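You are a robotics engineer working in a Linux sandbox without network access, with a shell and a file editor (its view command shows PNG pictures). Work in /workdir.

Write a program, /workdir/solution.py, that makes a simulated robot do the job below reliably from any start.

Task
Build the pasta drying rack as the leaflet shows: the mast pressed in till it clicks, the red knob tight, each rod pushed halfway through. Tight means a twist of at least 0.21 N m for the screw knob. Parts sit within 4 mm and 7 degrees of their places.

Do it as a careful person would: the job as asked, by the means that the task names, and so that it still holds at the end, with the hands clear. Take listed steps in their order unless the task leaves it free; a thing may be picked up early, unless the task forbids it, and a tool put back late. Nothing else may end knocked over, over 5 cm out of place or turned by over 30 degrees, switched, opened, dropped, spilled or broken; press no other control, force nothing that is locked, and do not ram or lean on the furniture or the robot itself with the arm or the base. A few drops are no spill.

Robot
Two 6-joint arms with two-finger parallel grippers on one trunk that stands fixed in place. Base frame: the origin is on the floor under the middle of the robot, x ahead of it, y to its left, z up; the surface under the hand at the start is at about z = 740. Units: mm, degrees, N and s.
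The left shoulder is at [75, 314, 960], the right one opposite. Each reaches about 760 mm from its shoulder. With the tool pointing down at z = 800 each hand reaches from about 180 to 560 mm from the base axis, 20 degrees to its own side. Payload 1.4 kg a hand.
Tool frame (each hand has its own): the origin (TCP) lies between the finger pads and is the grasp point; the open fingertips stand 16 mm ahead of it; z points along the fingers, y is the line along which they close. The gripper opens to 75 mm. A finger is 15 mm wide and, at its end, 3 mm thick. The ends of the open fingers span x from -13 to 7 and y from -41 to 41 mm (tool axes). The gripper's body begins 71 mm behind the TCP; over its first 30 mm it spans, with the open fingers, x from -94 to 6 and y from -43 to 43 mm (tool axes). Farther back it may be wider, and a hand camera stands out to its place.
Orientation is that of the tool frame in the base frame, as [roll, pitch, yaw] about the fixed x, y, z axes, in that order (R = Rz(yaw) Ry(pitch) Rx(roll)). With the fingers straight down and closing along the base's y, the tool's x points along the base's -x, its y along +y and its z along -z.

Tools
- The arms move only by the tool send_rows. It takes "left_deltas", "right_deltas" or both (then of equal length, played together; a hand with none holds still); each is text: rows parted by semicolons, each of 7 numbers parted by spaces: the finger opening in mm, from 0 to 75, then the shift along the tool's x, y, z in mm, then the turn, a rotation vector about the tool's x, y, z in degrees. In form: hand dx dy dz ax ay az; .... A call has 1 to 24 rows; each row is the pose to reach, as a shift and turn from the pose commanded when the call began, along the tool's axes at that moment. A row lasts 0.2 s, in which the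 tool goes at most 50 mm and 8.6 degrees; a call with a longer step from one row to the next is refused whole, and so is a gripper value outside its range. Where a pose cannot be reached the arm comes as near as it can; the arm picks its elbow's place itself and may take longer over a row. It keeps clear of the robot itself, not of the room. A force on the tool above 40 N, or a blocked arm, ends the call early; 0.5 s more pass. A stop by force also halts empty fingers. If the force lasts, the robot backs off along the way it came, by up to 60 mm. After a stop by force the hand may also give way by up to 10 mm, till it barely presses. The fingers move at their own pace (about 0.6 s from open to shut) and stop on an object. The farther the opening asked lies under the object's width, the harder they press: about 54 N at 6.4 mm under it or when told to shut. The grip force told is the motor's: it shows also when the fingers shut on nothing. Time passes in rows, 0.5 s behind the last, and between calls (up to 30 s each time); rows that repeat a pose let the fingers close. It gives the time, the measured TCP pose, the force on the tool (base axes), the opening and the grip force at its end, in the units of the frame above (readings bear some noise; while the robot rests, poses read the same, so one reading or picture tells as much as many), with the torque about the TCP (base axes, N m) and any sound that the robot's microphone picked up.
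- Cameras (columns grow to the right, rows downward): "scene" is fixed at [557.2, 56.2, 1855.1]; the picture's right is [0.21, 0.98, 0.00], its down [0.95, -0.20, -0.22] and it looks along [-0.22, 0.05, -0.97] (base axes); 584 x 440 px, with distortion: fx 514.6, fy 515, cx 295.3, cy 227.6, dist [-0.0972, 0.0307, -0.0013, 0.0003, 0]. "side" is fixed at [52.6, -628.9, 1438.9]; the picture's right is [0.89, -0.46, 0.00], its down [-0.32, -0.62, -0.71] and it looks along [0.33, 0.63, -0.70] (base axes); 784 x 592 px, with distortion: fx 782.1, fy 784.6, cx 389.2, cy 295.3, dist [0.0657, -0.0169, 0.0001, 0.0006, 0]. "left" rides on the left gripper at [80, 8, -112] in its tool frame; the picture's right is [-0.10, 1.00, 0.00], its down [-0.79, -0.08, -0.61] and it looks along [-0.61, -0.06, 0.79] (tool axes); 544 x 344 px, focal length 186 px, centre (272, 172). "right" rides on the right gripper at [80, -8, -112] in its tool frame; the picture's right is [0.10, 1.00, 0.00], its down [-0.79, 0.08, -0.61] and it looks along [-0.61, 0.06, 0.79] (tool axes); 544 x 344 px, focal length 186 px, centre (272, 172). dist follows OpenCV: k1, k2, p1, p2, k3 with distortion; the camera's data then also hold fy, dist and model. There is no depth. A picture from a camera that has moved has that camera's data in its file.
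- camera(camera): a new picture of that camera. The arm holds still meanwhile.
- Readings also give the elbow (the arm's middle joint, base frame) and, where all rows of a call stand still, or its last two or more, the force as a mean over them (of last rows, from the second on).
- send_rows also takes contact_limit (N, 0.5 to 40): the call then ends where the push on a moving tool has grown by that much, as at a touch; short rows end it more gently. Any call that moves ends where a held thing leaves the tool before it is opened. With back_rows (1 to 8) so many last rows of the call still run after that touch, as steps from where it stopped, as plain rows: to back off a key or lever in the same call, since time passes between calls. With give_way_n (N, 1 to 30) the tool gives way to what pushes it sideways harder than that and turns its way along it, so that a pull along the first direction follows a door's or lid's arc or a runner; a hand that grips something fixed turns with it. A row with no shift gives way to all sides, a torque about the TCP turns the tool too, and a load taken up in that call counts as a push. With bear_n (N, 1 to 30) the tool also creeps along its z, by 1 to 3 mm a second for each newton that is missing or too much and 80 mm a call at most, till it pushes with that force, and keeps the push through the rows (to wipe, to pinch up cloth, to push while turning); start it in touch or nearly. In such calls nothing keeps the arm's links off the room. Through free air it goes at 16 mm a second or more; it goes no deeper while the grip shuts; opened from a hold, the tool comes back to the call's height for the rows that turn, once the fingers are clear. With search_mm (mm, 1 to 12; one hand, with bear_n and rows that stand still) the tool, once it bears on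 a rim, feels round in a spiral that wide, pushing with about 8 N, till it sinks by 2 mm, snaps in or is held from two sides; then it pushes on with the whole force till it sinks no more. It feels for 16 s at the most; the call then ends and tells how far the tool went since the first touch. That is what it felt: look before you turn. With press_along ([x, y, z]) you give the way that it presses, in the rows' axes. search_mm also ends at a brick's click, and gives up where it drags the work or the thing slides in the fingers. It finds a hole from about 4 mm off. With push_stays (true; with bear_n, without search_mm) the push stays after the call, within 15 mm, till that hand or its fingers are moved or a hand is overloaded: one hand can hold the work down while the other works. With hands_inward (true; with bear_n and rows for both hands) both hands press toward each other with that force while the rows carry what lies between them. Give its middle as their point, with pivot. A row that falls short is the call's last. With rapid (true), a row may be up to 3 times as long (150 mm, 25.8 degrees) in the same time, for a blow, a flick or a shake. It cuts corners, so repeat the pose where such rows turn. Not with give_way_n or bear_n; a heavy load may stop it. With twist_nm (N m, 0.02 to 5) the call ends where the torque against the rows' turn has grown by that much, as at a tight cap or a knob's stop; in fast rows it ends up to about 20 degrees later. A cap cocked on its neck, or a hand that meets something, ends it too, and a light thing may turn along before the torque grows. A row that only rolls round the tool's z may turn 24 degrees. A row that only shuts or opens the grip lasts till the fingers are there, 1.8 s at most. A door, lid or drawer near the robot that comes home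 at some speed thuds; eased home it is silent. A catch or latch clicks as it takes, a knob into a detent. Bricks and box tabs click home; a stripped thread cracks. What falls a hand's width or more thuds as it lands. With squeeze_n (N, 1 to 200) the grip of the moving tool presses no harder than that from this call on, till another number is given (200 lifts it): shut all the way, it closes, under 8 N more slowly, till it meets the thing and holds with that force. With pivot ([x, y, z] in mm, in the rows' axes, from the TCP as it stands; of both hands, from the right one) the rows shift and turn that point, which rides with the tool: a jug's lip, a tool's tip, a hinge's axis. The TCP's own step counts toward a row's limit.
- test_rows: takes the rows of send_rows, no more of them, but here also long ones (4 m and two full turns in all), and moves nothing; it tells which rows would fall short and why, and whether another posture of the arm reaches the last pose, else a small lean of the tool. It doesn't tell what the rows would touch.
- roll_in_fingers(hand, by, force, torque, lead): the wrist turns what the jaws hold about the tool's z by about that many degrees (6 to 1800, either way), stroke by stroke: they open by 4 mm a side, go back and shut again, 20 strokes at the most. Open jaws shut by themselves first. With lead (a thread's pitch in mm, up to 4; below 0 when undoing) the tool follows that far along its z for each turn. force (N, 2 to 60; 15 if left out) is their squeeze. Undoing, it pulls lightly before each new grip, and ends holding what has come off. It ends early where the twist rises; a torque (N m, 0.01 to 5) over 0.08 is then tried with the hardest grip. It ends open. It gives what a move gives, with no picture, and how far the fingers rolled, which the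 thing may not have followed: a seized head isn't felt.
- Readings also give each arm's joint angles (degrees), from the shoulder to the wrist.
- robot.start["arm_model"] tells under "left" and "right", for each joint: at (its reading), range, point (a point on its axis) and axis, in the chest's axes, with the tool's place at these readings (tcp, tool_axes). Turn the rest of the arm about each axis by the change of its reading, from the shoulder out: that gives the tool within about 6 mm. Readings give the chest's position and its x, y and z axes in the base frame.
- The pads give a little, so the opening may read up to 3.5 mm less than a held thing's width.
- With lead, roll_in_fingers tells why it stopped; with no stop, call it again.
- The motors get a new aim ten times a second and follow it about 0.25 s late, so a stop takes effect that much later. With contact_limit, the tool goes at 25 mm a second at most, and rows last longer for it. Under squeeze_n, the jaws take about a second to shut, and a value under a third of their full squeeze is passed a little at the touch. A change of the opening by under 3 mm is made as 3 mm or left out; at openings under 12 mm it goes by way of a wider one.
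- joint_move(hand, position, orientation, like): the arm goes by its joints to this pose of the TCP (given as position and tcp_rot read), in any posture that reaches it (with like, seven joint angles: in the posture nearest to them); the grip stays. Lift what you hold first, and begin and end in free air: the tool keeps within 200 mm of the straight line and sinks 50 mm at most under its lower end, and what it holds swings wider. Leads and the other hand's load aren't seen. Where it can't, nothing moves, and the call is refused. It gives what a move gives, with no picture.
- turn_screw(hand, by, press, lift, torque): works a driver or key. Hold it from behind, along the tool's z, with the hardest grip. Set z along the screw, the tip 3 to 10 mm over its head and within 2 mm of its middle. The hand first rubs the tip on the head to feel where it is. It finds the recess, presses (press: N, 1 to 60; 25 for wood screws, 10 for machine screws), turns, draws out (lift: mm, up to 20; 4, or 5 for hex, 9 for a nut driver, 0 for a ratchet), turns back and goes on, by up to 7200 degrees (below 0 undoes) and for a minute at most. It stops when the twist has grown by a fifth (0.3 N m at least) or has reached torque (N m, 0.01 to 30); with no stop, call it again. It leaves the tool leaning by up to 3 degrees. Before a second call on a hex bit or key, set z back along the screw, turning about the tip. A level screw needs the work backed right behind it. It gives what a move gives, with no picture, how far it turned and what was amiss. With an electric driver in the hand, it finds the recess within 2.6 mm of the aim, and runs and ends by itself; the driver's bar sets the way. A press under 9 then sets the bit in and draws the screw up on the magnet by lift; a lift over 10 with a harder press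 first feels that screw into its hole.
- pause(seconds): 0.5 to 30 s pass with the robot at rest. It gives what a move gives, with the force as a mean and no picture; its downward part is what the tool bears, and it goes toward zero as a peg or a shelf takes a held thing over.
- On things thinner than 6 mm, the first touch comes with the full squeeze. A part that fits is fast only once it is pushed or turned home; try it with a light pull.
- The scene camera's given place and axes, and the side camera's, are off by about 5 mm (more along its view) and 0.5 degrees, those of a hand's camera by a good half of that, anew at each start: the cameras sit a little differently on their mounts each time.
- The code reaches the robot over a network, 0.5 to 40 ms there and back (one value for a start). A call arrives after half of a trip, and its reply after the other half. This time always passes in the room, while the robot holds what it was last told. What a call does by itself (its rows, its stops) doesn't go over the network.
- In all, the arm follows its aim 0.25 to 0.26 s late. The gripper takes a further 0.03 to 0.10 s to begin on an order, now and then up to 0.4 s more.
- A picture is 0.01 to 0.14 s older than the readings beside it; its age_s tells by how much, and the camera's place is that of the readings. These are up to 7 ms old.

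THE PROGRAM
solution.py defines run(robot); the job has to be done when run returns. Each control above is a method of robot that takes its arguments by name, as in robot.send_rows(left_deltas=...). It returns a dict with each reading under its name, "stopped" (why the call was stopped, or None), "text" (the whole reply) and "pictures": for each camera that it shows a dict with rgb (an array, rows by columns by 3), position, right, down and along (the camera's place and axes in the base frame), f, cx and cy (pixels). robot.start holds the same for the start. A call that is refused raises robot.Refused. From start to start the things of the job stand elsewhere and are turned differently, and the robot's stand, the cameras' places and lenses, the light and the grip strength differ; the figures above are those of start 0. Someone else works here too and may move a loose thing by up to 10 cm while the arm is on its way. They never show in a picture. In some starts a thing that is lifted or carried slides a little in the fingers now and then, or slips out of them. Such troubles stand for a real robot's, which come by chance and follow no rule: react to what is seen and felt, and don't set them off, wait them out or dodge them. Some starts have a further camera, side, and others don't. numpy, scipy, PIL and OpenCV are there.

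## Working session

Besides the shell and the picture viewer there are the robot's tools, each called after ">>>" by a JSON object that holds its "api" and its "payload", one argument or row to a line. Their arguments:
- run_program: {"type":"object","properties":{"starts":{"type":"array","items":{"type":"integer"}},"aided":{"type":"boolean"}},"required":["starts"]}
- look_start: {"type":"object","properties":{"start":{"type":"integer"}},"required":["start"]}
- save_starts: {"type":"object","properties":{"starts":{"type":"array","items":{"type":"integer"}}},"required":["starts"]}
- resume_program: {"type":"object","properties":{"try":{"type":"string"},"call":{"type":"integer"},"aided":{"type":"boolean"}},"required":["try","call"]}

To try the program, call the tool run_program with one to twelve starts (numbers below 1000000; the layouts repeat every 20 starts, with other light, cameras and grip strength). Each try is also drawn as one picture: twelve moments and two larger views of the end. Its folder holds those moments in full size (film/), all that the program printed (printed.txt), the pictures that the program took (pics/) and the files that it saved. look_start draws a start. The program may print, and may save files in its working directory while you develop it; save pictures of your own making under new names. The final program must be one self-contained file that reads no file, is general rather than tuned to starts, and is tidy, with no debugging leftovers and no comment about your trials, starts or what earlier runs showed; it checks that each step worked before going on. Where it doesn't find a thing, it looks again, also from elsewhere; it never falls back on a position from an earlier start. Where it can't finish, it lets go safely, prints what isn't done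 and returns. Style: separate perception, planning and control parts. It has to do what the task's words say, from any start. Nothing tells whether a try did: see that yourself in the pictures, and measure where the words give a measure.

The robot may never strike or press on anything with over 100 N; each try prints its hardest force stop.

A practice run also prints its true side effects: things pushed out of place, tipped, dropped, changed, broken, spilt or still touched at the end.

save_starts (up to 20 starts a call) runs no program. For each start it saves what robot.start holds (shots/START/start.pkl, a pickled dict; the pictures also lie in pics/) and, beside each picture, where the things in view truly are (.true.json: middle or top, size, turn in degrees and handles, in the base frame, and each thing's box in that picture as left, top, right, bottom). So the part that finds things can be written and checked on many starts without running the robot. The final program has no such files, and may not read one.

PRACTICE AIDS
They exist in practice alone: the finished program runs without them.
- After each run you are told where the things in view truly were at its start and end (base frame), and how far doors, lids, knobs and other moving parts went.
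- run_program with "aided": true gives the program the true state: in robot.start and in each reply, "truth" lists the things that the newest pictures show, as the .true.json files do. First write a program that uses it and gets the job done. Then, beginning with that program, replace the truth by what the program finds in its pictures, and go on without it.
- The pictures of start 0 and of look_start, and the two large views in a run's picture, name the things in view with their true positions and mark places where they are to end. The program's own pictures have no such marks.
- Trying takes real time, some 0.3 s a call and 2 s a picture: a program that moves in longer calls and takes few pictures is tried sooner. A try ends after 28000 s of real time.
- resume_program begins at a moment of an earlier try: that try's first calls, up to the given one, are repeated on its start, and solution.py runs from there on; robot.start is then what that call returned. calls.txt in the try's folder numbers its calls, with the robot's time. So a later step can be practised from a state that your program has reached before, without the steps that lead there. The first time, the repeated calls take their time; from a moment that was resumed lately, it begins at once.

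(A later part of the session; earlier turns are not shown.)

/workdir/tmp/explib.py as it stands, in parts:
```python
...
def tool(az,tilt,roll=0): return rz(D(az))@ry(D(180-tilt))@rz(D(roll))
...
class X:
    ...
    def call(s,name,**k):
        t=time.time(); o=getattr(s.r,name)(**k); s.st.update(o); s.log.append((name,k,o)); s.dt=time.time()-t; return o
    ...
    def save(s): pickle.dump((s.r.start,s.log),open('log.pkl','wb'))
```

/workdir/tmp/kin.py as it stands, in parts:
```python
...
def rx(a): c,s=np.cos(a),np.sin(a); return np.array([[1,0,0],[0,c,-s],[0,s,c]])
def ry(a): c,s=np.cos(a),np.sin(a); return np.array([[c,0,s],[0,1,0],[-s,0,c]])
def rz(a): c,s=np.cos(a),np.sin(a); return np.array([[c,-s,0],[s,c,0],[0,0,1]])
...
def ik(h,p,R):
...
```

>>> {"api": "run_program", "payload": {
  "starts": [0],
  "aided": true
}}

```text
start 0: the program ran to its end; ended at 43 s after 57 calls; force stops 0; side effects: none; picture: runs/003_start0/film.png
truly, at the start (base frame, mm): marble foot middle [339.0, 57.0, 755.0], turned -92.0 degrees; short cross block middle [257.0, 535.0, 752.0], turned -126.0 degrees; drying rod middle [365.0, -129.0, 757.0], turned -85.0 degrees; drying rod middle [368.0, -164.0, 757.0], turned -85.0 degrees; square spacer middle [593.0, 291.0, 753.0], turned -112.0 degrees; medium cross block middle [478.0, 370.0, 752.0], turned -177.0 degrees; drying rod middle [372.0, -200.0, 757.0], turned -85.0 degrees; drying rod middle [375.0, -236.0, 757.0], turned -85.0 degrees; square spacer middle [336.0, 441.0, 753.0], turned 122.0 degrees; long cross block middle [297.0, 297.0, 752.0], turned -51.0 degrees; drying rod middle [378.0, -272.0, 757.0], turned -85.0 degrees; drying rod middle [382.0, -308.0, 757.0], turned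 -85.0 degrees; round collar middle [601.0, 411.0, 744.0], turned 123.0 degrees; rack mast middle [364.0, 180.0, 754.0], turned -83.0 degrees; screw knob middle [505.0, -12.0, 753.0], turned 36.0 degrees; rod rest middle [373.0, -218.0, 749.0], turned -85.0 degrees
truly, at the end (base frame, mm): marble foot middle [339.0, 57.0, 755.0], turned -92.0 degrees; short cross block middle [257.0, 535.0, 752.0], turned -126.0 degrees; drying rod middle [365.0, -129.0, 757.0], turned -85.0 degrees; drying rod middle [368.0, -164.0, 757.0], turned -85.0 degrees; square spacer middle [597.0, 245.0, 753.0], turned -83.0 degrees; medium cross block middle [478.0, 370.0, 752.0], turned -177.0 degrees; drying rod middle [372.0, -200.0, 757.0], turned -85.0 degrees; drying rod middle [375.0, -236.0, 757.0], turned -85.0 degrees; square spacer middle [336.0, 441.0, 753.0], turned 122.0 degrees; long cross block middle [297.0, 297.0, 752.0], turned -51.0 degrees; drying rod middle [378.0, -272.0, 757.0], turned -85.0 degrees; drying rod middle [382.0, -308.0, 757.0], turned -85.0 degrees; round collar middle [601.0, 411.0, 744.0], turned 123.0 degrees; rack mast middle [364.0, 180.0, 754.0], turned -83.0 degrees; screw knob middle [505.0, -12.0, 753.0], turned 36.0 degrees; rod rest middle [373.0, -218.0, 749.0], turned -85.0 degrees
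, 0.02, 0.05] None 1.93s
left t 14.7 err [-4.3 -0.2  1.4] [-0.21  0.67 -1.1 ] F [-3.2, -2.2, -0.1] [0.04, -0.06, 0.04] None 1.18s
pic 1.3260276317596436
left t 16.3 err [ 6.3 -3.9  4.3] [-0.1  -0.7   0.28] F [-3.7, -1.3, 0.9] [-0.01, -0.03, 0.04] None 1.83s
left t 17.1 err [3.6 0.5 3.2] [-0.2  -0.4  -0.14] F [0.3, -0.5, 0.9] [0.01, 0.02, 0.0] None 0.89s
pic 0.8089423179626465
left t 18.4 err [-12.9   0.1  -6.8] [-0.09  2.2  -0.04] F [-6.2, -1.8, 0.9] [0.0, 0.01, 0.04] None 1.50s
left t 19.1 err [2.3 1.1 1.6] [-0.18 -0.4  -0.29] F [-4.5, -1.9, 0.8] [0.0, 0.07, 0.03] None 0.82s
pic 0.8140048980712891
left t 20.3 err [ -6.5  -0.8 -23.6] [-0.79  1.91 -2.17] F [6.5, -0.2, -0.8] [0.03, 0.05, -0.04] None 1.47s
left t 21.0 err [ 0.7  1.2 -3.6] [ 0.09 -0.2   0.84] F [0.2, 0.1, -2.4] [0.02, 0.0, -0.03] None 1.69s
pic 0.7085785865783691
left t 22.5 err [14.6 -3.3  4.9] [ 0.2  -1.66  0.44] F [3.5, -0.6, -1.3] [0.01, -0.03, -0.04] None 1.70s
left t 23.2 err [-5.1  1.5 -0.5] [0.72 0.79 0.65] F [3.8, -0.6, -0.9] [0.0, -0.01, -0.01] None 0.83s
pic 0.9288005828857422
left t 24.4 err [5.3 2.1 0.7] [ 0.29 -1.2  -1.  ] F [2.5, -0.3, -0.6] [0.04, -0.05, 0.0] None 1.31s
left t 25.1 err [-1.1 -0.4  0.8] [-0.1  0.3  0.8] F [3.5, -1.2, -1.1] [0.04, -0.04, -0.06] None 0.83s
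pic 0.8916394710540771
left t 26.6 err [-7.5  0.8  6. ] [ 0.3  1.4 -0.4] F [1.7, -0.5, -0.4] [0.05, -0.03, -0.08] None 1.54s
left t 27.4 err [ 2.8 -4.3  3.9] [-1.   -1.    0.29] F [1.2, -0.7, 0.9] [0.02, 0.02, -0.02] None 1.61s
pic 0.7311153411865234
left t 28.9 err [ 4.4 -4.9  2.7] [-1.78 -1.99  2.29] F [-2.9, 1.9, 0.4] [-0.05, -0.02, 0.0] None 1.86s
left t 29.6 err [-4.2  5.4 -0.2] [ 0.83  1.02 -0.7 ] F [-2.9, 3.7, 0.7] [-0.03, -0.01, 0.08] None 1.06s
pic 0.9417023658752441
left t 31.4 err [-6.8 -2.9  2.3] [ 1.36  0.5  -0.43] F [-4.9, 4.0, 0.5] [0.01, 0.03, 0.06] None 2.09s
left t 32.1 err [ 2.1  0.4 -1.4] [ 0.17  0.25 -0.2 ] F [-3.9, 2.7, 0.1] [0.03, 0.03, 0.03] None 0.90s
pic 1.3748207092285156
left t 34.5 err [14.7  1.9 -3.1] [-0.87 -2.03  0.56] F [1.8, -0.9, 1.2] [-0.03, -0.03, 0.02] None 2.86s
left t 36.5 err [-9.2  1.  -9.6] [ 1.34  3.02 -1.  ] F [0.2, -0.4, 2.5] [0.04, 0.06, 0.04] None 2.30s
right t 38.7 err [-10.   -8.1   7.8] [-0.32  1.5   1.2 ] F [-2.8, -1.1, 0.0] [-0.06, 0.05, 0.04] None 2.60s
right t 40.3 err [11.4  8.5  6. ] [ 1.93 -2.53 -1.21] F [-3.0, -0.8, 0.5] [0.08, 0.0, -0.03] None 1.64s
right t 42.7 err [-0.3 -5.5 -3.8] [-1.73  2.37 -1.72] F [1.9, -1.3, 0.2] [-0.02, 0.05, -0.04] None 2.91s
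```

```bash
cd /workdir; ls runs/003_start0 runs/003_start0/pics runs/003_start0/film | head -120; head -40 runs/003_start0/printed.txt; head -20 runs/003_start0/calls.txt
```

```text
runs/003_start0:
calls.txt
film
film.png
log.pkl
pics
printed.txt
solution.py

runs/003_start0/film:
00_0s.png
01_3s.png
02_9s.png
03_15s.png
04_20s.png
05_27s.png
06_32s.png
07_32s.png
08_34s.png
09_37s.png
10_43s.png
11_43s.png

runs/003_start0/pics:
000_left.json
000_left.png
000_right.json
000_right.png
000_scene.json
000_scene.png
000_side.json
000_side.png
002_scene.json
002_scene.png
005_left.json
005_left.png
008_left.json
008_left.png
012_left.json
012_left.png
015_left.json
015_left.png
019_left.json
019_left.png
022_left.json
022_left.png
025_left.json
025_left.png
029_left.json
029_left.png
032_left.json
032_left.png
035_left.json
035_left.png
039_left.json
039_left.png
042_left.json
042_left.png
046_left.json
046_left.png
047_scene.json
047_scene.png
048_side.json
048_side.png
050_left.json
050_left.png
051_scene.json
051_scene.png
052_side.json
052_side.png
054_left.json
054_left.png
055_scene.json
055_scene.png
056_side.json
056_side.png
058_right.json
058_right.png
060_right.json
060_right.png
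063_right.json
063_right.png
/workdir/runs/003_start0 2 dict_keys(['stopped', 'text', 't', 'left_position', 'left_tcp_rot', 'left_contact_force', 'left_torque', 'left_grip_width', 'left_grip_force', 'left_joint angles', 'left_elbow', 'right_position', 'right_tcp_rot', 'right_contact_force', 'right_torque', 'right_grip_width', 'right_grip_force', 'right_joint angles', 'right_elbow', 'chest position', 'chest axes', 'truth', 'pictures', 'arm_model'])
right t 2.8 err [-4.2  2.1 -2.5] [-0.8   0.01 -1.6 ] F [-1.6, 0.5, -1.8] [0.01, -0.01, -0.06] None 3.09s
t: 2.8
left_position: [226.5, 500.0, 964.1]
left_tcp_rot: [-179.6, -0.9, -179.4]
left_contact_force: [0.0, -0.4, 0.1]
left_torque: [-0.01, 0.04, -0.01]
left_grip_width: 75.0
left_grip_force: 0.0
left_joint angles: [-43.4, 5.0, 0.0, 103.1, 72.8, 90.3, -42.9]
left_elbow: [91.1, 330.1, 1223.0]
right_position: [245.8, -397.9, 997.5]
right_tcp_rot: [-179.2, 0.0, 178.4]
right_contact_force: [-1.6, 0.5, -1.8]
right_torque: [0.01, -0.01, -0.06]
right_grip_width: 75.0
right_grip_force: 0.1
right_joint angles: [-22.8, -5.0, 0.0, 105.4, 79.3, 90.8, -21.2]
right_elbow: [57.0, -299.1, 1223.0]
right joints allow a turn about the tool's z of: [150.0, -100.0]
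chest position: [0.0, 0.0, 960.2]
chest axes: [[1.0, 0.0, 0.0], [0.0, 1.0, 0.0], [0.0, 0.0, 1.0]]
dict_keys(['stopped', 'text', 't', 'left_position', 'left_tcp_rot', 'left_contact_force', 'left_torque', 'left_grip_width', 'left_grip_force', 'left_joint angles', 'left_elbow', 'right_position', 'right_tcp_rot', 'right_contact_force', 'right_torque', 'right_grip_width', 'right_grip_force', 'right_joint angles', 'right_elbow', "right joints allow a turn about the tool's z of", 'chest position', 'chest axes', 'truth', 'pictures']) []
1.3988821506500244
left t 4.5 err [0.4 1.3 6.1] [ 0.19  0.25 -2.1 ] F [0.2, -0.5, 1.5] [0.0, 0.05, -0.02] None 1.92s
left t 5.3 err [2.1 2.5 1.1] [ 0.8  -0.41  0.8 ] F [0.5, -0.9, 1.6] [0.0, 0.05, -0.04] None 0.87s
pic 1.1809260845184326
left t 7.0 err [1.4 1.6 2.2] [ 0.02 -0.7   2.8 ] F [-0.7, 0.2, 1.4] [-0.01, 0.06, 0.08] None 1.92s
left t 7.7 err [ 0.8  0.4 -1.5] [-0.2 -0.2 -0.3] F [-0.3, -0.1, 2.1] [0.04, 0.0, 0.04] None 0.84s
pic 0.8871152400970459
left t 8.9 err [-13.8  -7.1 -10.4] [-1.19  4.21 -1.6 ] F [0.8, 1.9, -1.6] [0.03, 0.06, 0.0] None 1.32s
left t 9.6 err [7.4 0.9 1.8] [ 0.55 -1.8  -0.19] F [2.5, 2.0, -0.4] [0.04, 0.04, -0.01] None 1.64s
pic 0.7647578716278076
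left t 11.3 err [ 7.5  0.1 -1.4] [-0.5  -1.79 -2.16] F [2.8, 1.8, -1.8] [0.02, -0.03, -0.02] None 2.02s
left t 12.1 err [-6.3 -0.8 -1.7] [-0.43  0.95  2.  ] F [1.1, 0.9, -2.0] [-0.02, -0.03, -0.04] None 0.93s
pic 0.9436938762664795
left t 13.8 err [2.9 0.4 5.4] [ 1.76 -1.69  2.12] F [-3.0, -0.9, -0.5] [0.04, 0.02, 0.05] None 1.93s
left t 14.7 err [-4.3 -0.2  1.4] [-0.21  0.67 -1.1 ] F [-3.2, -2.2, -0.1] [0.04, -0.06, 0.04] None 1.18s
pic 1.3260276317596436
left t 16.3 err [ 6.3 -3.9  4.3] [-0.1  -0.7   0.28] F [-3.7, -1.3, 0.9] [-0.01, -0.03, 0.04] None 1.83s
1 2.8 s send_rows
2 2.8 s camera
3 4.5 s send_rows
4 5.3 s send_rows
5 5.3 s camera
6 7.0 s send_rows
7 7.7 s send_rows
8 7.7 s camera
9 8.9 s send_rows
10 9.6 s send_rows
11 9.6 s camera
12 11.3 s send_rows
13 12.1 s send_rows
14 12.1 s camera
15 13.8 s send_rows
16 14.7 s send_rows
17 14.7 s camera
18 16.3 s send_rows
19 17.1 s send_rows
20 17.1 s camera
```

View /workdir/runs/003_start0/film.png

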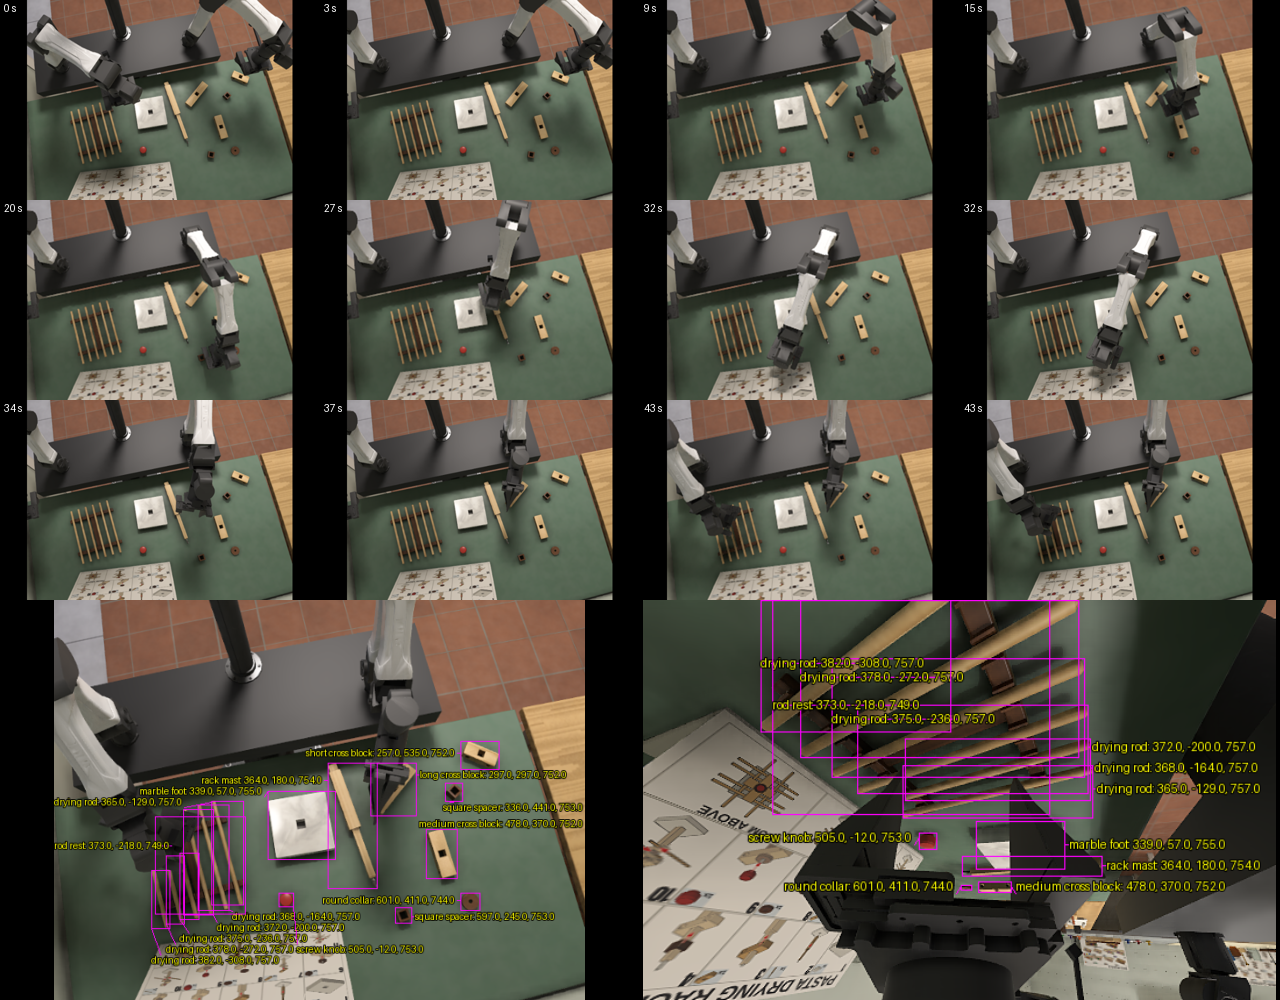

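```bash
cd /workdir; cat > mont.py <<'E'
import cv2,numpy as np,sys
out=sys.argv[1]; n=int(sys.argv[2]); sc=float(sys.argv[3]); fs=sys.argv[4:]
ims=[]
for f in fs:
    im=cv2.imread(f); im=cv2.resize(im,None,fx=sc,fy=sc,interpolation=cv2.INTER_CUBIC if sc>1 else cv2.INTER_AREA); cv2.putText(im,f.split('/')[-1][:-4],(5,16),0,0.55,(0,255,255),1); ims.append(im)
H=max(i.shape[0] for i in ims); W=max(i.shape[1] for i in ims)
ims=[cv2.copyMakeBorder(i,0,H-i.shape[0],0,W-i.shape[1],0) for i in ims]
while len(ims)%n: ims.append(ims[0]*0)
cv2.imwrite(out,np.vstack([np.hstack(ims[i:i+n]) for i in range(0,len(ims),n)]))
E
python3 mont.py tmp/a.png 3 1 runs/003_start0/pics/0{05,08,12,15,19,22,25,29,32,35,39,42,46,50,54}_left.png
```

```text
(no output)
```

View /workdir/tmp/a.png

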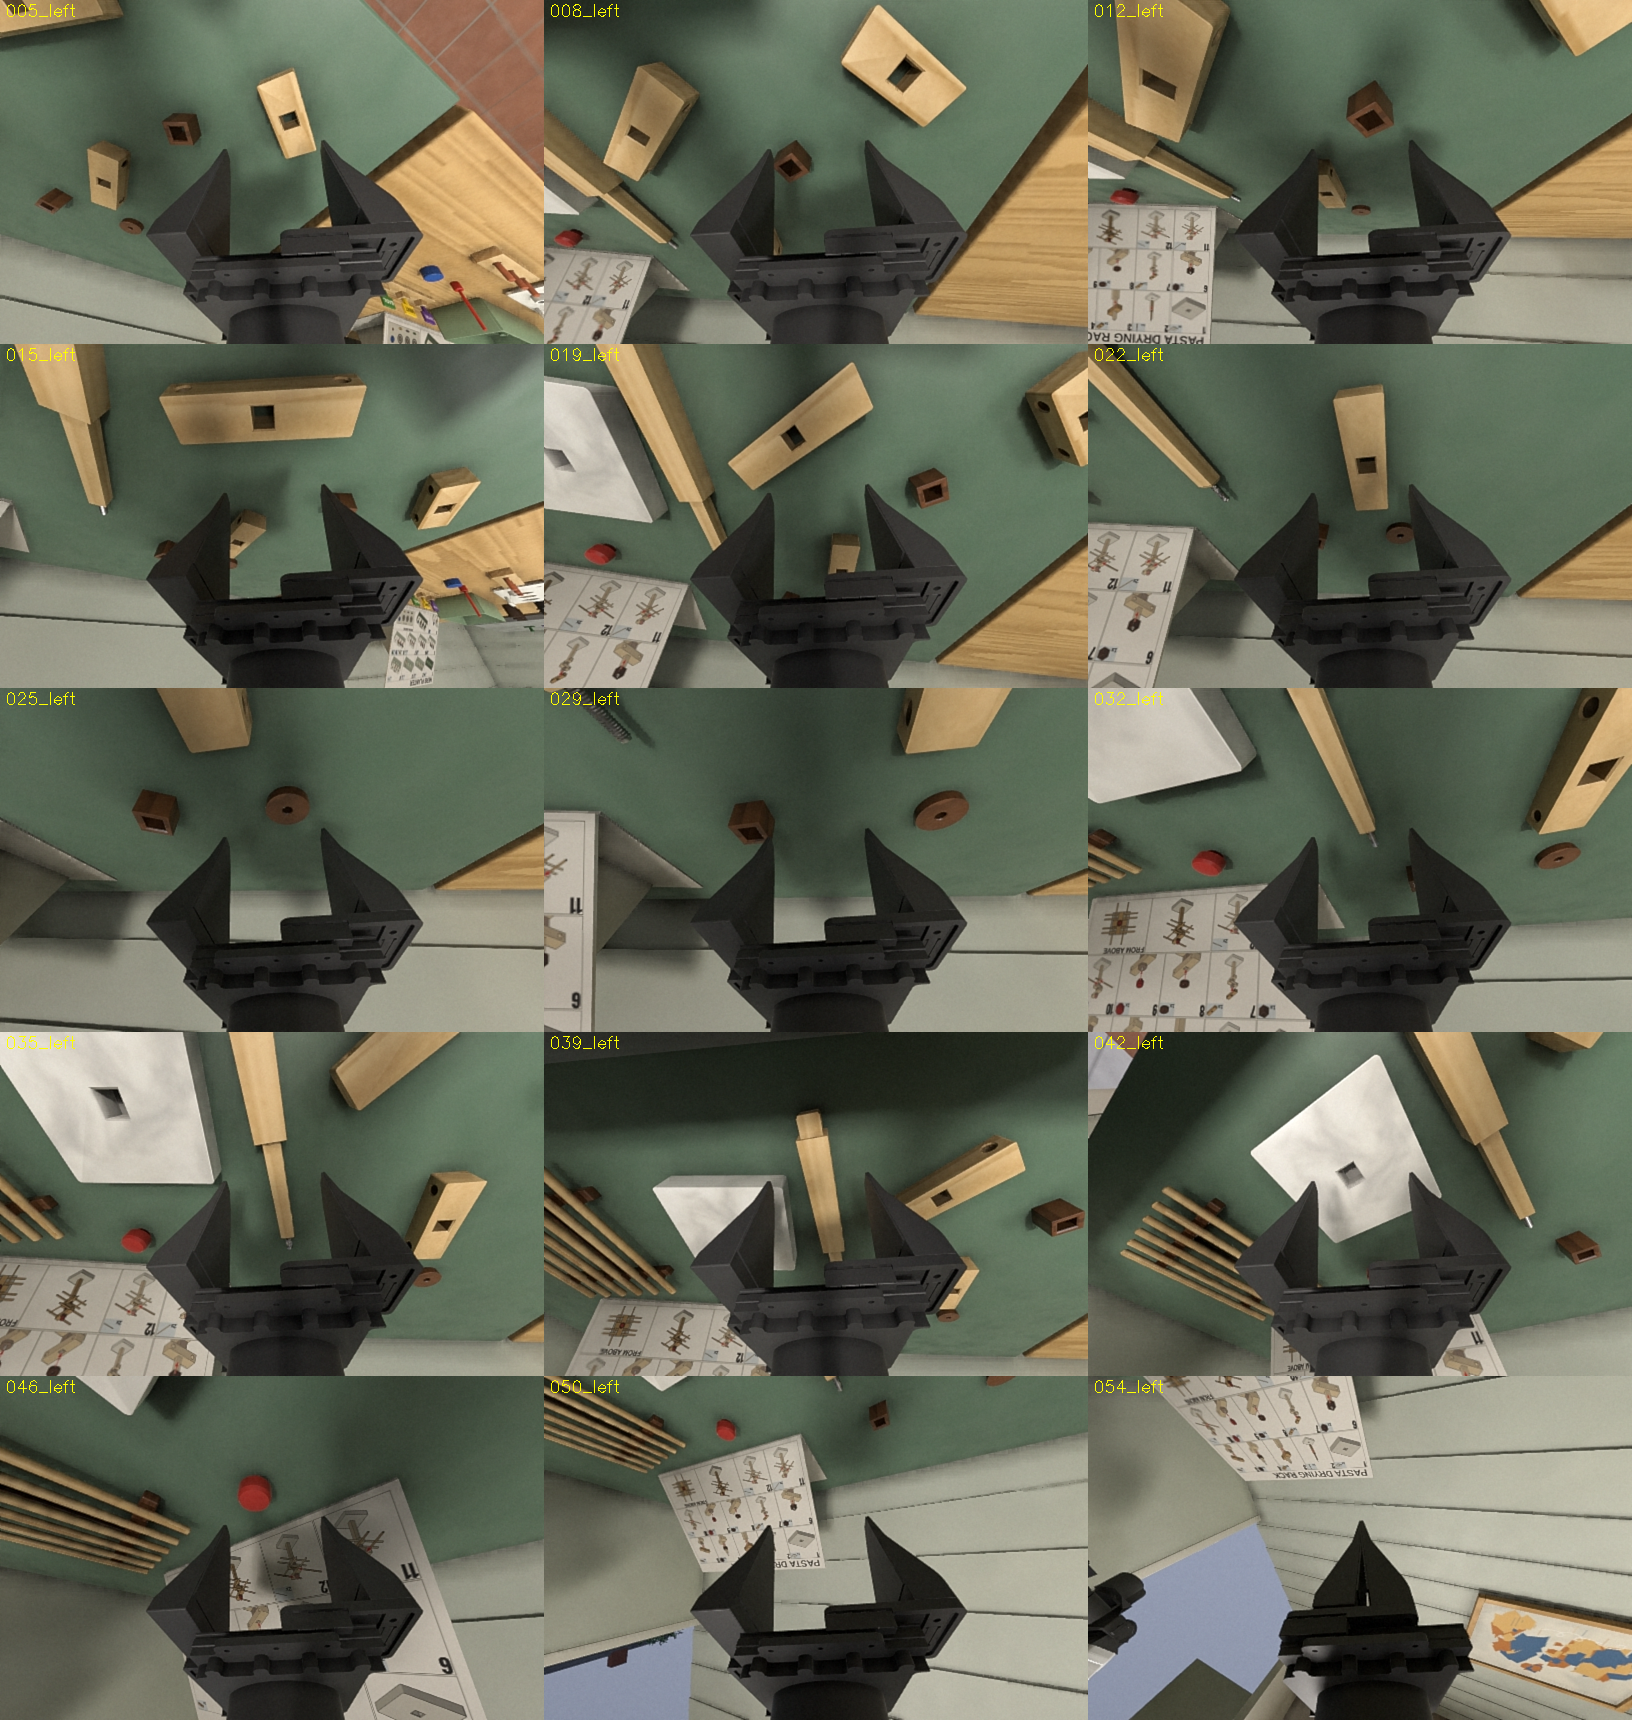

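```bash
cd /workdir; cat > crop.py <<'E'
import cv2,numpy as np,sys
# crop.py out ncols size  file:x:y:half ...
out=sys.argv[1]; n=int(sys.argv[2]); S=int(sys.argv[3]); ims=[]
for a in sys.argv[4:]:
    f,x,y,r=a.split(':'); x,y,r=int(x),int(y),int(r)
    im=cv2.copyMakeBorder(cv2.imread(f),r,r,r,r,0)[y:y+2*r,x:x+2*r]
    im=cv2.resize(im,(S,S),interpolation=cv2.INTER_CUBIC); im=(255*(im/255.)**0.75).astype(np.uint8); cv2.putText(im,f.split('/')[-1][:-4],(5,16),0,0.55,(0,255,255),1); ims.append(im)
while len(ims)%n: ims.append(ims[0]*0)
cv2.imwrite(out,np.vstack([np.hstack(ims[i:i+n]) for i in range(0,len(ims),n)]))
E
P=runs/003_start0/pics
python3 crop.py tmp/a.png 4 400 $P/008_left.png:360:70:65 $P/012_left.png:282:108:35 $P/029_left.png:398:122:35 $P/029_left.png:70:30:45 $P/035_left.png:108:70:35 $P/039_left.png:268:100:35 $P/046_left.png:255:117:30 $P/032_left.png:490:75:75 $P/055_scene.png:385:190:80 $P/052_side.png:330:80:130 $P/058_right.png:272:100:100 $P/063_right.png:200:100:100
```

```text
(no output)
```

View /workdir/tmp/a.png

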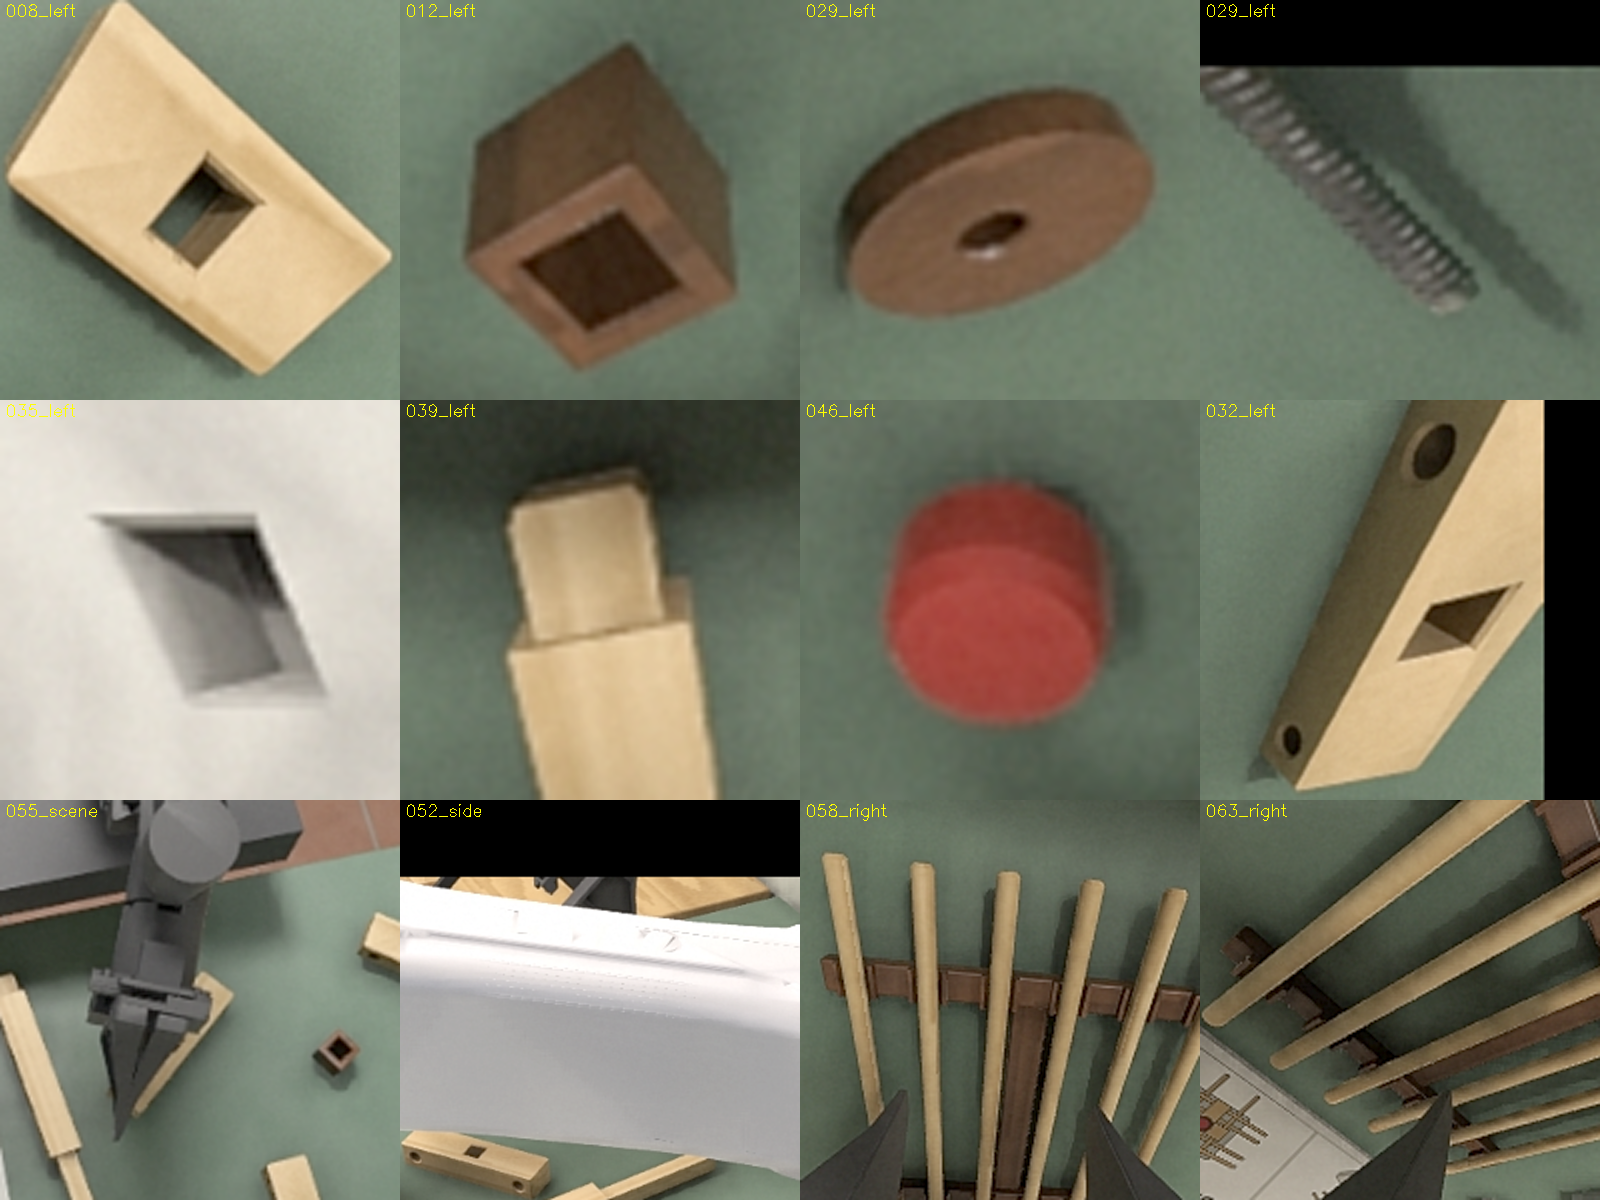

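```bash
cd /workdir; cat >> tmp/kin.py <<'E'
def fk(h,q,frames=False):
    a,q1,q3,q4,b,c=np.radians(q)
    p=np.array([60,300 if h=='left' else -300,960.]); R=rz(a); P=[p.copy()];A=[np.array([0,0,1.])]
    p=p+R@[20,0,0]; P.append(p);A.append(R[:,1]); R=R@ry(q1)
    p=p+R@[0,0,264]; P.append(p);A.append(R[:,1]); R=R@ry(q3)
    p=p+R@[-60,0,245]; P.append(p);A.append(R[:,1]); R=R@ry(q4)
    p=p+R@[0,0,74]; P.append(p);A.append(R[:,0]); R=R@rx(b)
    P.append(p);A.append(R[:,2]); R=R@rz(c)
    p=p+R@[44,0,166.3]
    if frames: return p,R,np.array(P),np.array(A)
    return p,R
def jac(h,q):
    p,R,P,A=fk(h,q,True); return np.vstack([np.cross(A,p-P).T/1000,A.T])
def pose(o,h): return np.array(o[h+'_position']),Ro.from_euler('xyz',o[h+'_tcp_rot'],degrees=True).as_matrix()
E
cat > tmp/id1.py <<'E'
import sys,pickle; sys.path.insert(0,'tmp')
from kin import *
np.set_printoptions(precision=2,suppress=True,linewidth=220,formatter={'float':lambda v:'%6.2f'%v})
st,log=pickle.load(open(sys.argv[1]+'/log.pkl','rb'))
h='left'; p,R=pose(st,h); ql=ik(h,p,R)
for n,k,o in log:
    if h+'_deltas' not in k: continue
    r=np.array(k[h+'_deltas'].split(';')[-1].split(),float)
    p=p+R@r[1:4]; R=R@Ro.from_rotvec(r[4:],degrees=True).as_matrix()
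    qc=ik(h,p,R); q=ik(h,*pose(o,h)); tau=jac(h,q).T@np.r_[o[h+'_contact_force'],o[h+'_torque']]
    print('dq',q-ql,'lag',qc-q,'tau',tau); ql=q
E
python3 tmp/id1.py runs/003_start0
```

```text
dq [  4.55  19.73   5.18 -25.82   0.00 -28.75] lag [  0.31   0.48   0.86  -1.36   0.31  -1.79] tau [ -0.17  -0.37  -0.15   0.15   0.03  -0.00]
dq [  0.32   0.24   0.77  -1.90   0.08  -2.58] lag [  0.30   0.73   0.94  -0.83   0.54  -1.01] tau [ -0.34  -0.39  -0.13   0.18   0.11  -0.00]
dq [-15.33   1.29   5.95  -6.97   0.58  18.67] lag [ -0.45   1.22   0.70  -0.68   0.41   1.06] tau [  0.26  -0.26   0.01   0.22  -0.15  -0.07]
dq [ -0.50   0.54   0.32  -0.31  -0.08   2.60] lag [ -0.54   0.94   0.76  -0.40   0.14   0.67] tau [  0.07  -0.56  -0.24   0.13  -0.09  -0.04]
dq [ -4.48  -9.52  16.16 -19.84   8.49  -4.42] lag [ -0.02  -1.04   0.86  -2.92   1.04  -0.72] tau [  0.39   0.21  -0.32  -0.32  -0.28   0.09]
dq [  0.15  -2.17   0.32  -4.53   0.91  -1.60] lag [  0.33  -0.87   0.78  -1.13   0.71  -0.54] tau [  0.20  -0.36  -1.19  -0.72  -0.16   0.11]
dq [-23.20  -9.78   6.94   3.62 -19.45 -57.28] lag [ -0.29  -1.30   0.16   2.03  -1.23  -2.84] tau [  0.40   0.02  -0.80  -0.66  -0.25   0.01]
dq [ -0.36  -0.44  -0.01   3.98  -1.60  -4.30] lag [ -0.40  -1.11  -0.33   1.06  -0.93  -0.94] tau [  0.17   0.30  -0.06  -0.25  -0.09   0.02]
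dq [  1.75  13.46 -18.69  18.70   9.77  29.07] lag [  0.36   0.71  -0.84   1.39   0.96   1.72] tau [ -0.10   0.56   1.29   0.74   0.05  -0.06]
dq [  0.50   1.44  -0.41   1.51   1.72   3.70] lag [  0.36   1.08  -1.12   0.65   0.77   0.64] tau [ -0.45   0.44   1.28   0.76   0.27  -0.11]
dq [  1.83  21.95 -34.73   1.50   1.52  10.29] lag [  0.69   1.11  -0.17   0.40   0.76   1.13] tau [ -0.27   0.16   1.08   0.91   0.13  -0.10]
dq [  0.63  -0.03   0.33   0.05   0.24   1.02] lag [  0.60   0.99   0.86  -0.14   0.44   0.97] tau [ -0.23  -0.38  -0.26  -0.03   0.08  -0.02]
dq [  2.22  13.15 -17.92  -7.37   2.65   1.40] lag [  0.28   1.49  -1.08  -0.87   0.78   0.38] tau [ -0.27   0.63   1.80   1.50   0.09  -0.12]
dq [ -0.01   0.73  -2.78  -0.48   0.65  -0.04] lag [  0.11   1.28  -0.41  -1.00   0.37   0.04] tau [ -0.53   0.41   1.30   1.15   0.15  -0.11]
dq [-11.19  -0.46   6.44  -4.14  -3.46  -8.66] lag [ -0.14  -1.24  -0.94   0.04  -1.37  -1.83] tau [ -0.14  -0.74  -1.89  -1.46   0.02   0.05]
dq [ -0.24  -2.07  -0.41   0.33  -2.14  -2.60] lag [ -0.21  -1.52  -1.31   0.95  -1.02  -1.12] tau [  0.02   1.19   0.65   0.10  -0.02   0.04]
dq [-14.91 -12.34  16.31   4.73  -1.55  -4.27] lag [ -0.16  -2.13   1.18   0.80  -0.53  -0.86] tau [  0.10   0.02  -0.91  -0.85  -0.05   0.04]
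dq [ -0.00  -1.54   3.80   0.24   0.07  -0.26] lag [ -0.01  -1.92   0.71   0.09   0.18  -0.21] tau [  0.15  -0.22  -1.15  -0.93  -0.06   0.01]
dq [ -2.35  -1.98   3.79  11.11   1.28 -11.00] lag [ -0.18  -1.79   0.84   0.88   0.80  -1.34] tau [  0.19  -0.20  -0.82  -0.66  -0.14  -0.01]
dq [ -0.09   0.06   0.15   1.11   0.81  -1.89] lag [ -0.25  -1.73   0.88   0.50   0.64  -0.60] tau [ -0.05  -0.20  -1.16  -0.96  -0.05   0.01]
dq [-12.20 -25.42  37.54 -11.01   0.23 -10.99] lag [ -0.29  -1.01   0.40  -1.23   0.13  -1.05] tau [  0.05  -0.17  -0.64  -0.43  -0.14   0.06]
dq [  0.21  -0.01   0.08  -2.81  -0.04  -0.50] lag [ -0.05  -0.00   0.48  -0.94  -0.26  -0.51] tau [  0.01  -0.37  -0.68  -0.28   0.02  -0.01]
dq [-10.06  25.00 -40.43  14.12  -0.31  17.95] lag [ -0.01   1.32  -0.94   1.88  -0.39   1.81] tau [ -0.17   0.28   1.08   0.80   0.09   0.01]
dq [  0.01   1.33  -0.84   3.49  -0.07   3.00] lag [ -0.15   1.40  -1.38   0.91  -0.47   0.95] tau [  0.42   0.38   1.44   1.11  -0.15  -0.00]
dq [  4.45  14.76 -26.65 -13.23  -0.53   9.47] lag [  0.58   1.82  -1.46  -0.66   0.82   1.02] tau [  0.33   0.64   1.75   1.50  -0.10  -0.04]
dq [  1.14   0.81  -0.44  -1.26   1.14   0.49] lag [  0.39   1.08  -0.31  -1.33   0.69   0.64] tau [  0.07   0.66   1.42   1.16  -0.03  -0.03]
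dq [ 19.69 -64.41  56.60 -14.56   3.43   2.25] lag [  0.03  -0.53   0.86   1.47   0.89   0.63] tau [ -0.12  -0.38  -0.95  -0.60   0.07  -0.04]
dq [  1.23 -14.96  45.30 -69.95   4.11  -2.90] lag [  0.14   0.39   0.63  -2.62   0.21  -0.77] tau [ -0.07  -0.74  -1.09  -0.54   0.01   0.00]
```

```bash
cd /workdir; sed '/^if __name__/,/^        print()$/d' tmp/kin.py > tmp/kinlib.py; cat >> tmp/explib.py <<'E'
class J:
    """joint-space commands with tracked commanded pose"""
    def __init__(s,x,h):
        s.x=x; s.h=h; s.p,s.R=x.pose(h); s.g=75
    @property
    def qc(s): return ik(s.h,s.p,s.R)
    @property
    def q(s): return ik(s.h,*s.x.pose(s.h))
    def send(s,qs,**k):
        rows=[]
        for q in qs:
            p,R=fk(s.h,q); rows.append(np.round([s.g,*(s.R.T@(p-s.p)),*Ro.from_matrix(s.R.T@R).as_rotvec(degrees=True)],2))
        o=s.x.rows(s.h,rows,**k); r=rows[-1]
        s.p=s.p+s.R@r[1:4]; s.R=s.R@Ro.from_rotvec(r[4:],degrees=True).as_matrix()
        return o
    def go(s,q,**k):
        while True:
            q0=s.qc; n=max(1,int(np.ceil(np.abs(q-q0).max()/3.5)))
            o=s.send([q0+(q-q0)*i/n for i in range(1,min(n,24)+1)],**k)
            if n<=24: return o
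    def show(s,tag=''):
        o=s.x.st; print(tag,'t %.1f'%o['t'],'lag',s.qc-s.q,'q',s.q,'F',o[s.h+'_contact_force'],o['stopped'] or '')
E
cat > tmp/e2.py <<'E'
def run(robot):
    np.set_printoptions(formatter={'float':lambda v:'%6.2f'%v})
    x=X(robot); r=J(x,'right'); r.go(ik('right',np.array([250,-400,1000.]),tool(-20,0)))
    a=J(x,'left'); q0=ik('left',np.array([400,100,1070.]),tool(-30,35))
    a.go(q0); a.show('arrive')
    for i in range(3): x.call('pause',seconds=0.5); a.show('pause')
    for v in list(np.arange(.4,3.3,.4))+list(np.arange(2.8,-3.3,-.4)):
        a.send([q0+v]); a.show('step %.1f'%v)
    x.call('pause',seconds=1); a.show('pause')
    dl=np.array([.4,1.2,1,1,.8,.9])
    for tr in range(3):
        a.send([q0+dl*v*(-1)**tr for v in (2,-2,1.6,-1.6,1.3,-1.3,1,-1,0)]); a.show('dither')
    for tr in range(2):
        a.send([q0+dl*v*(-1)**tr for v in (2,2,-1.8,-1.8,1.5,1.5,-1.3,-1.3,1,1,0)]); a.show('slow dither')
    o=x.call('joint_move',hand='left',position=[400,100,1050],orientation=list(Ro.from_matrix(tool(-30,35)).as_euler('xyz',degrees=True))); a.p=np.array([400,100,1050.]);a.R=tool(-30,35); a.show('joint_move'); print(o['text'])
    a.g=0
    a.go(ik('left',np.array([420,280,800.]),tool(0,20))); a.show('above')
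    for z in (770,760,755,750,745,740,730,720,710):
        o=a.send([ik('left',np.array([420,280,z]),tool(0,20))]*2); a.show('z %d'%z); print('   ',x.pose('left')[0],o['left_torque'])
        if o['stopped']: print(o['text']); break
    a.go(ik('left',np.array([420,280,800.]),tool(0,20))); a.show('above')
    o=x.rows('left',[[0,0,0,30,0,0,0],[0,0,0,60,0,0,0]],contact_limit=5); print(o['text'])
    o=x.rows('left',[[0,0,0,0,0,0,0]]*8,bear_n=15); print(o['text'])
    o=x.rows('left',[[0,0,0,0,0,0,0]]*2); print(o['text'])
    o=x.rows('left',[[0,0,0,-30,0,0,0]]*2); print(o['text'])
    x.save()
E
cat tmp/kinlib.py tmp/explib.py tmp/e2.py > solution.py
```

```text
(no output)
```

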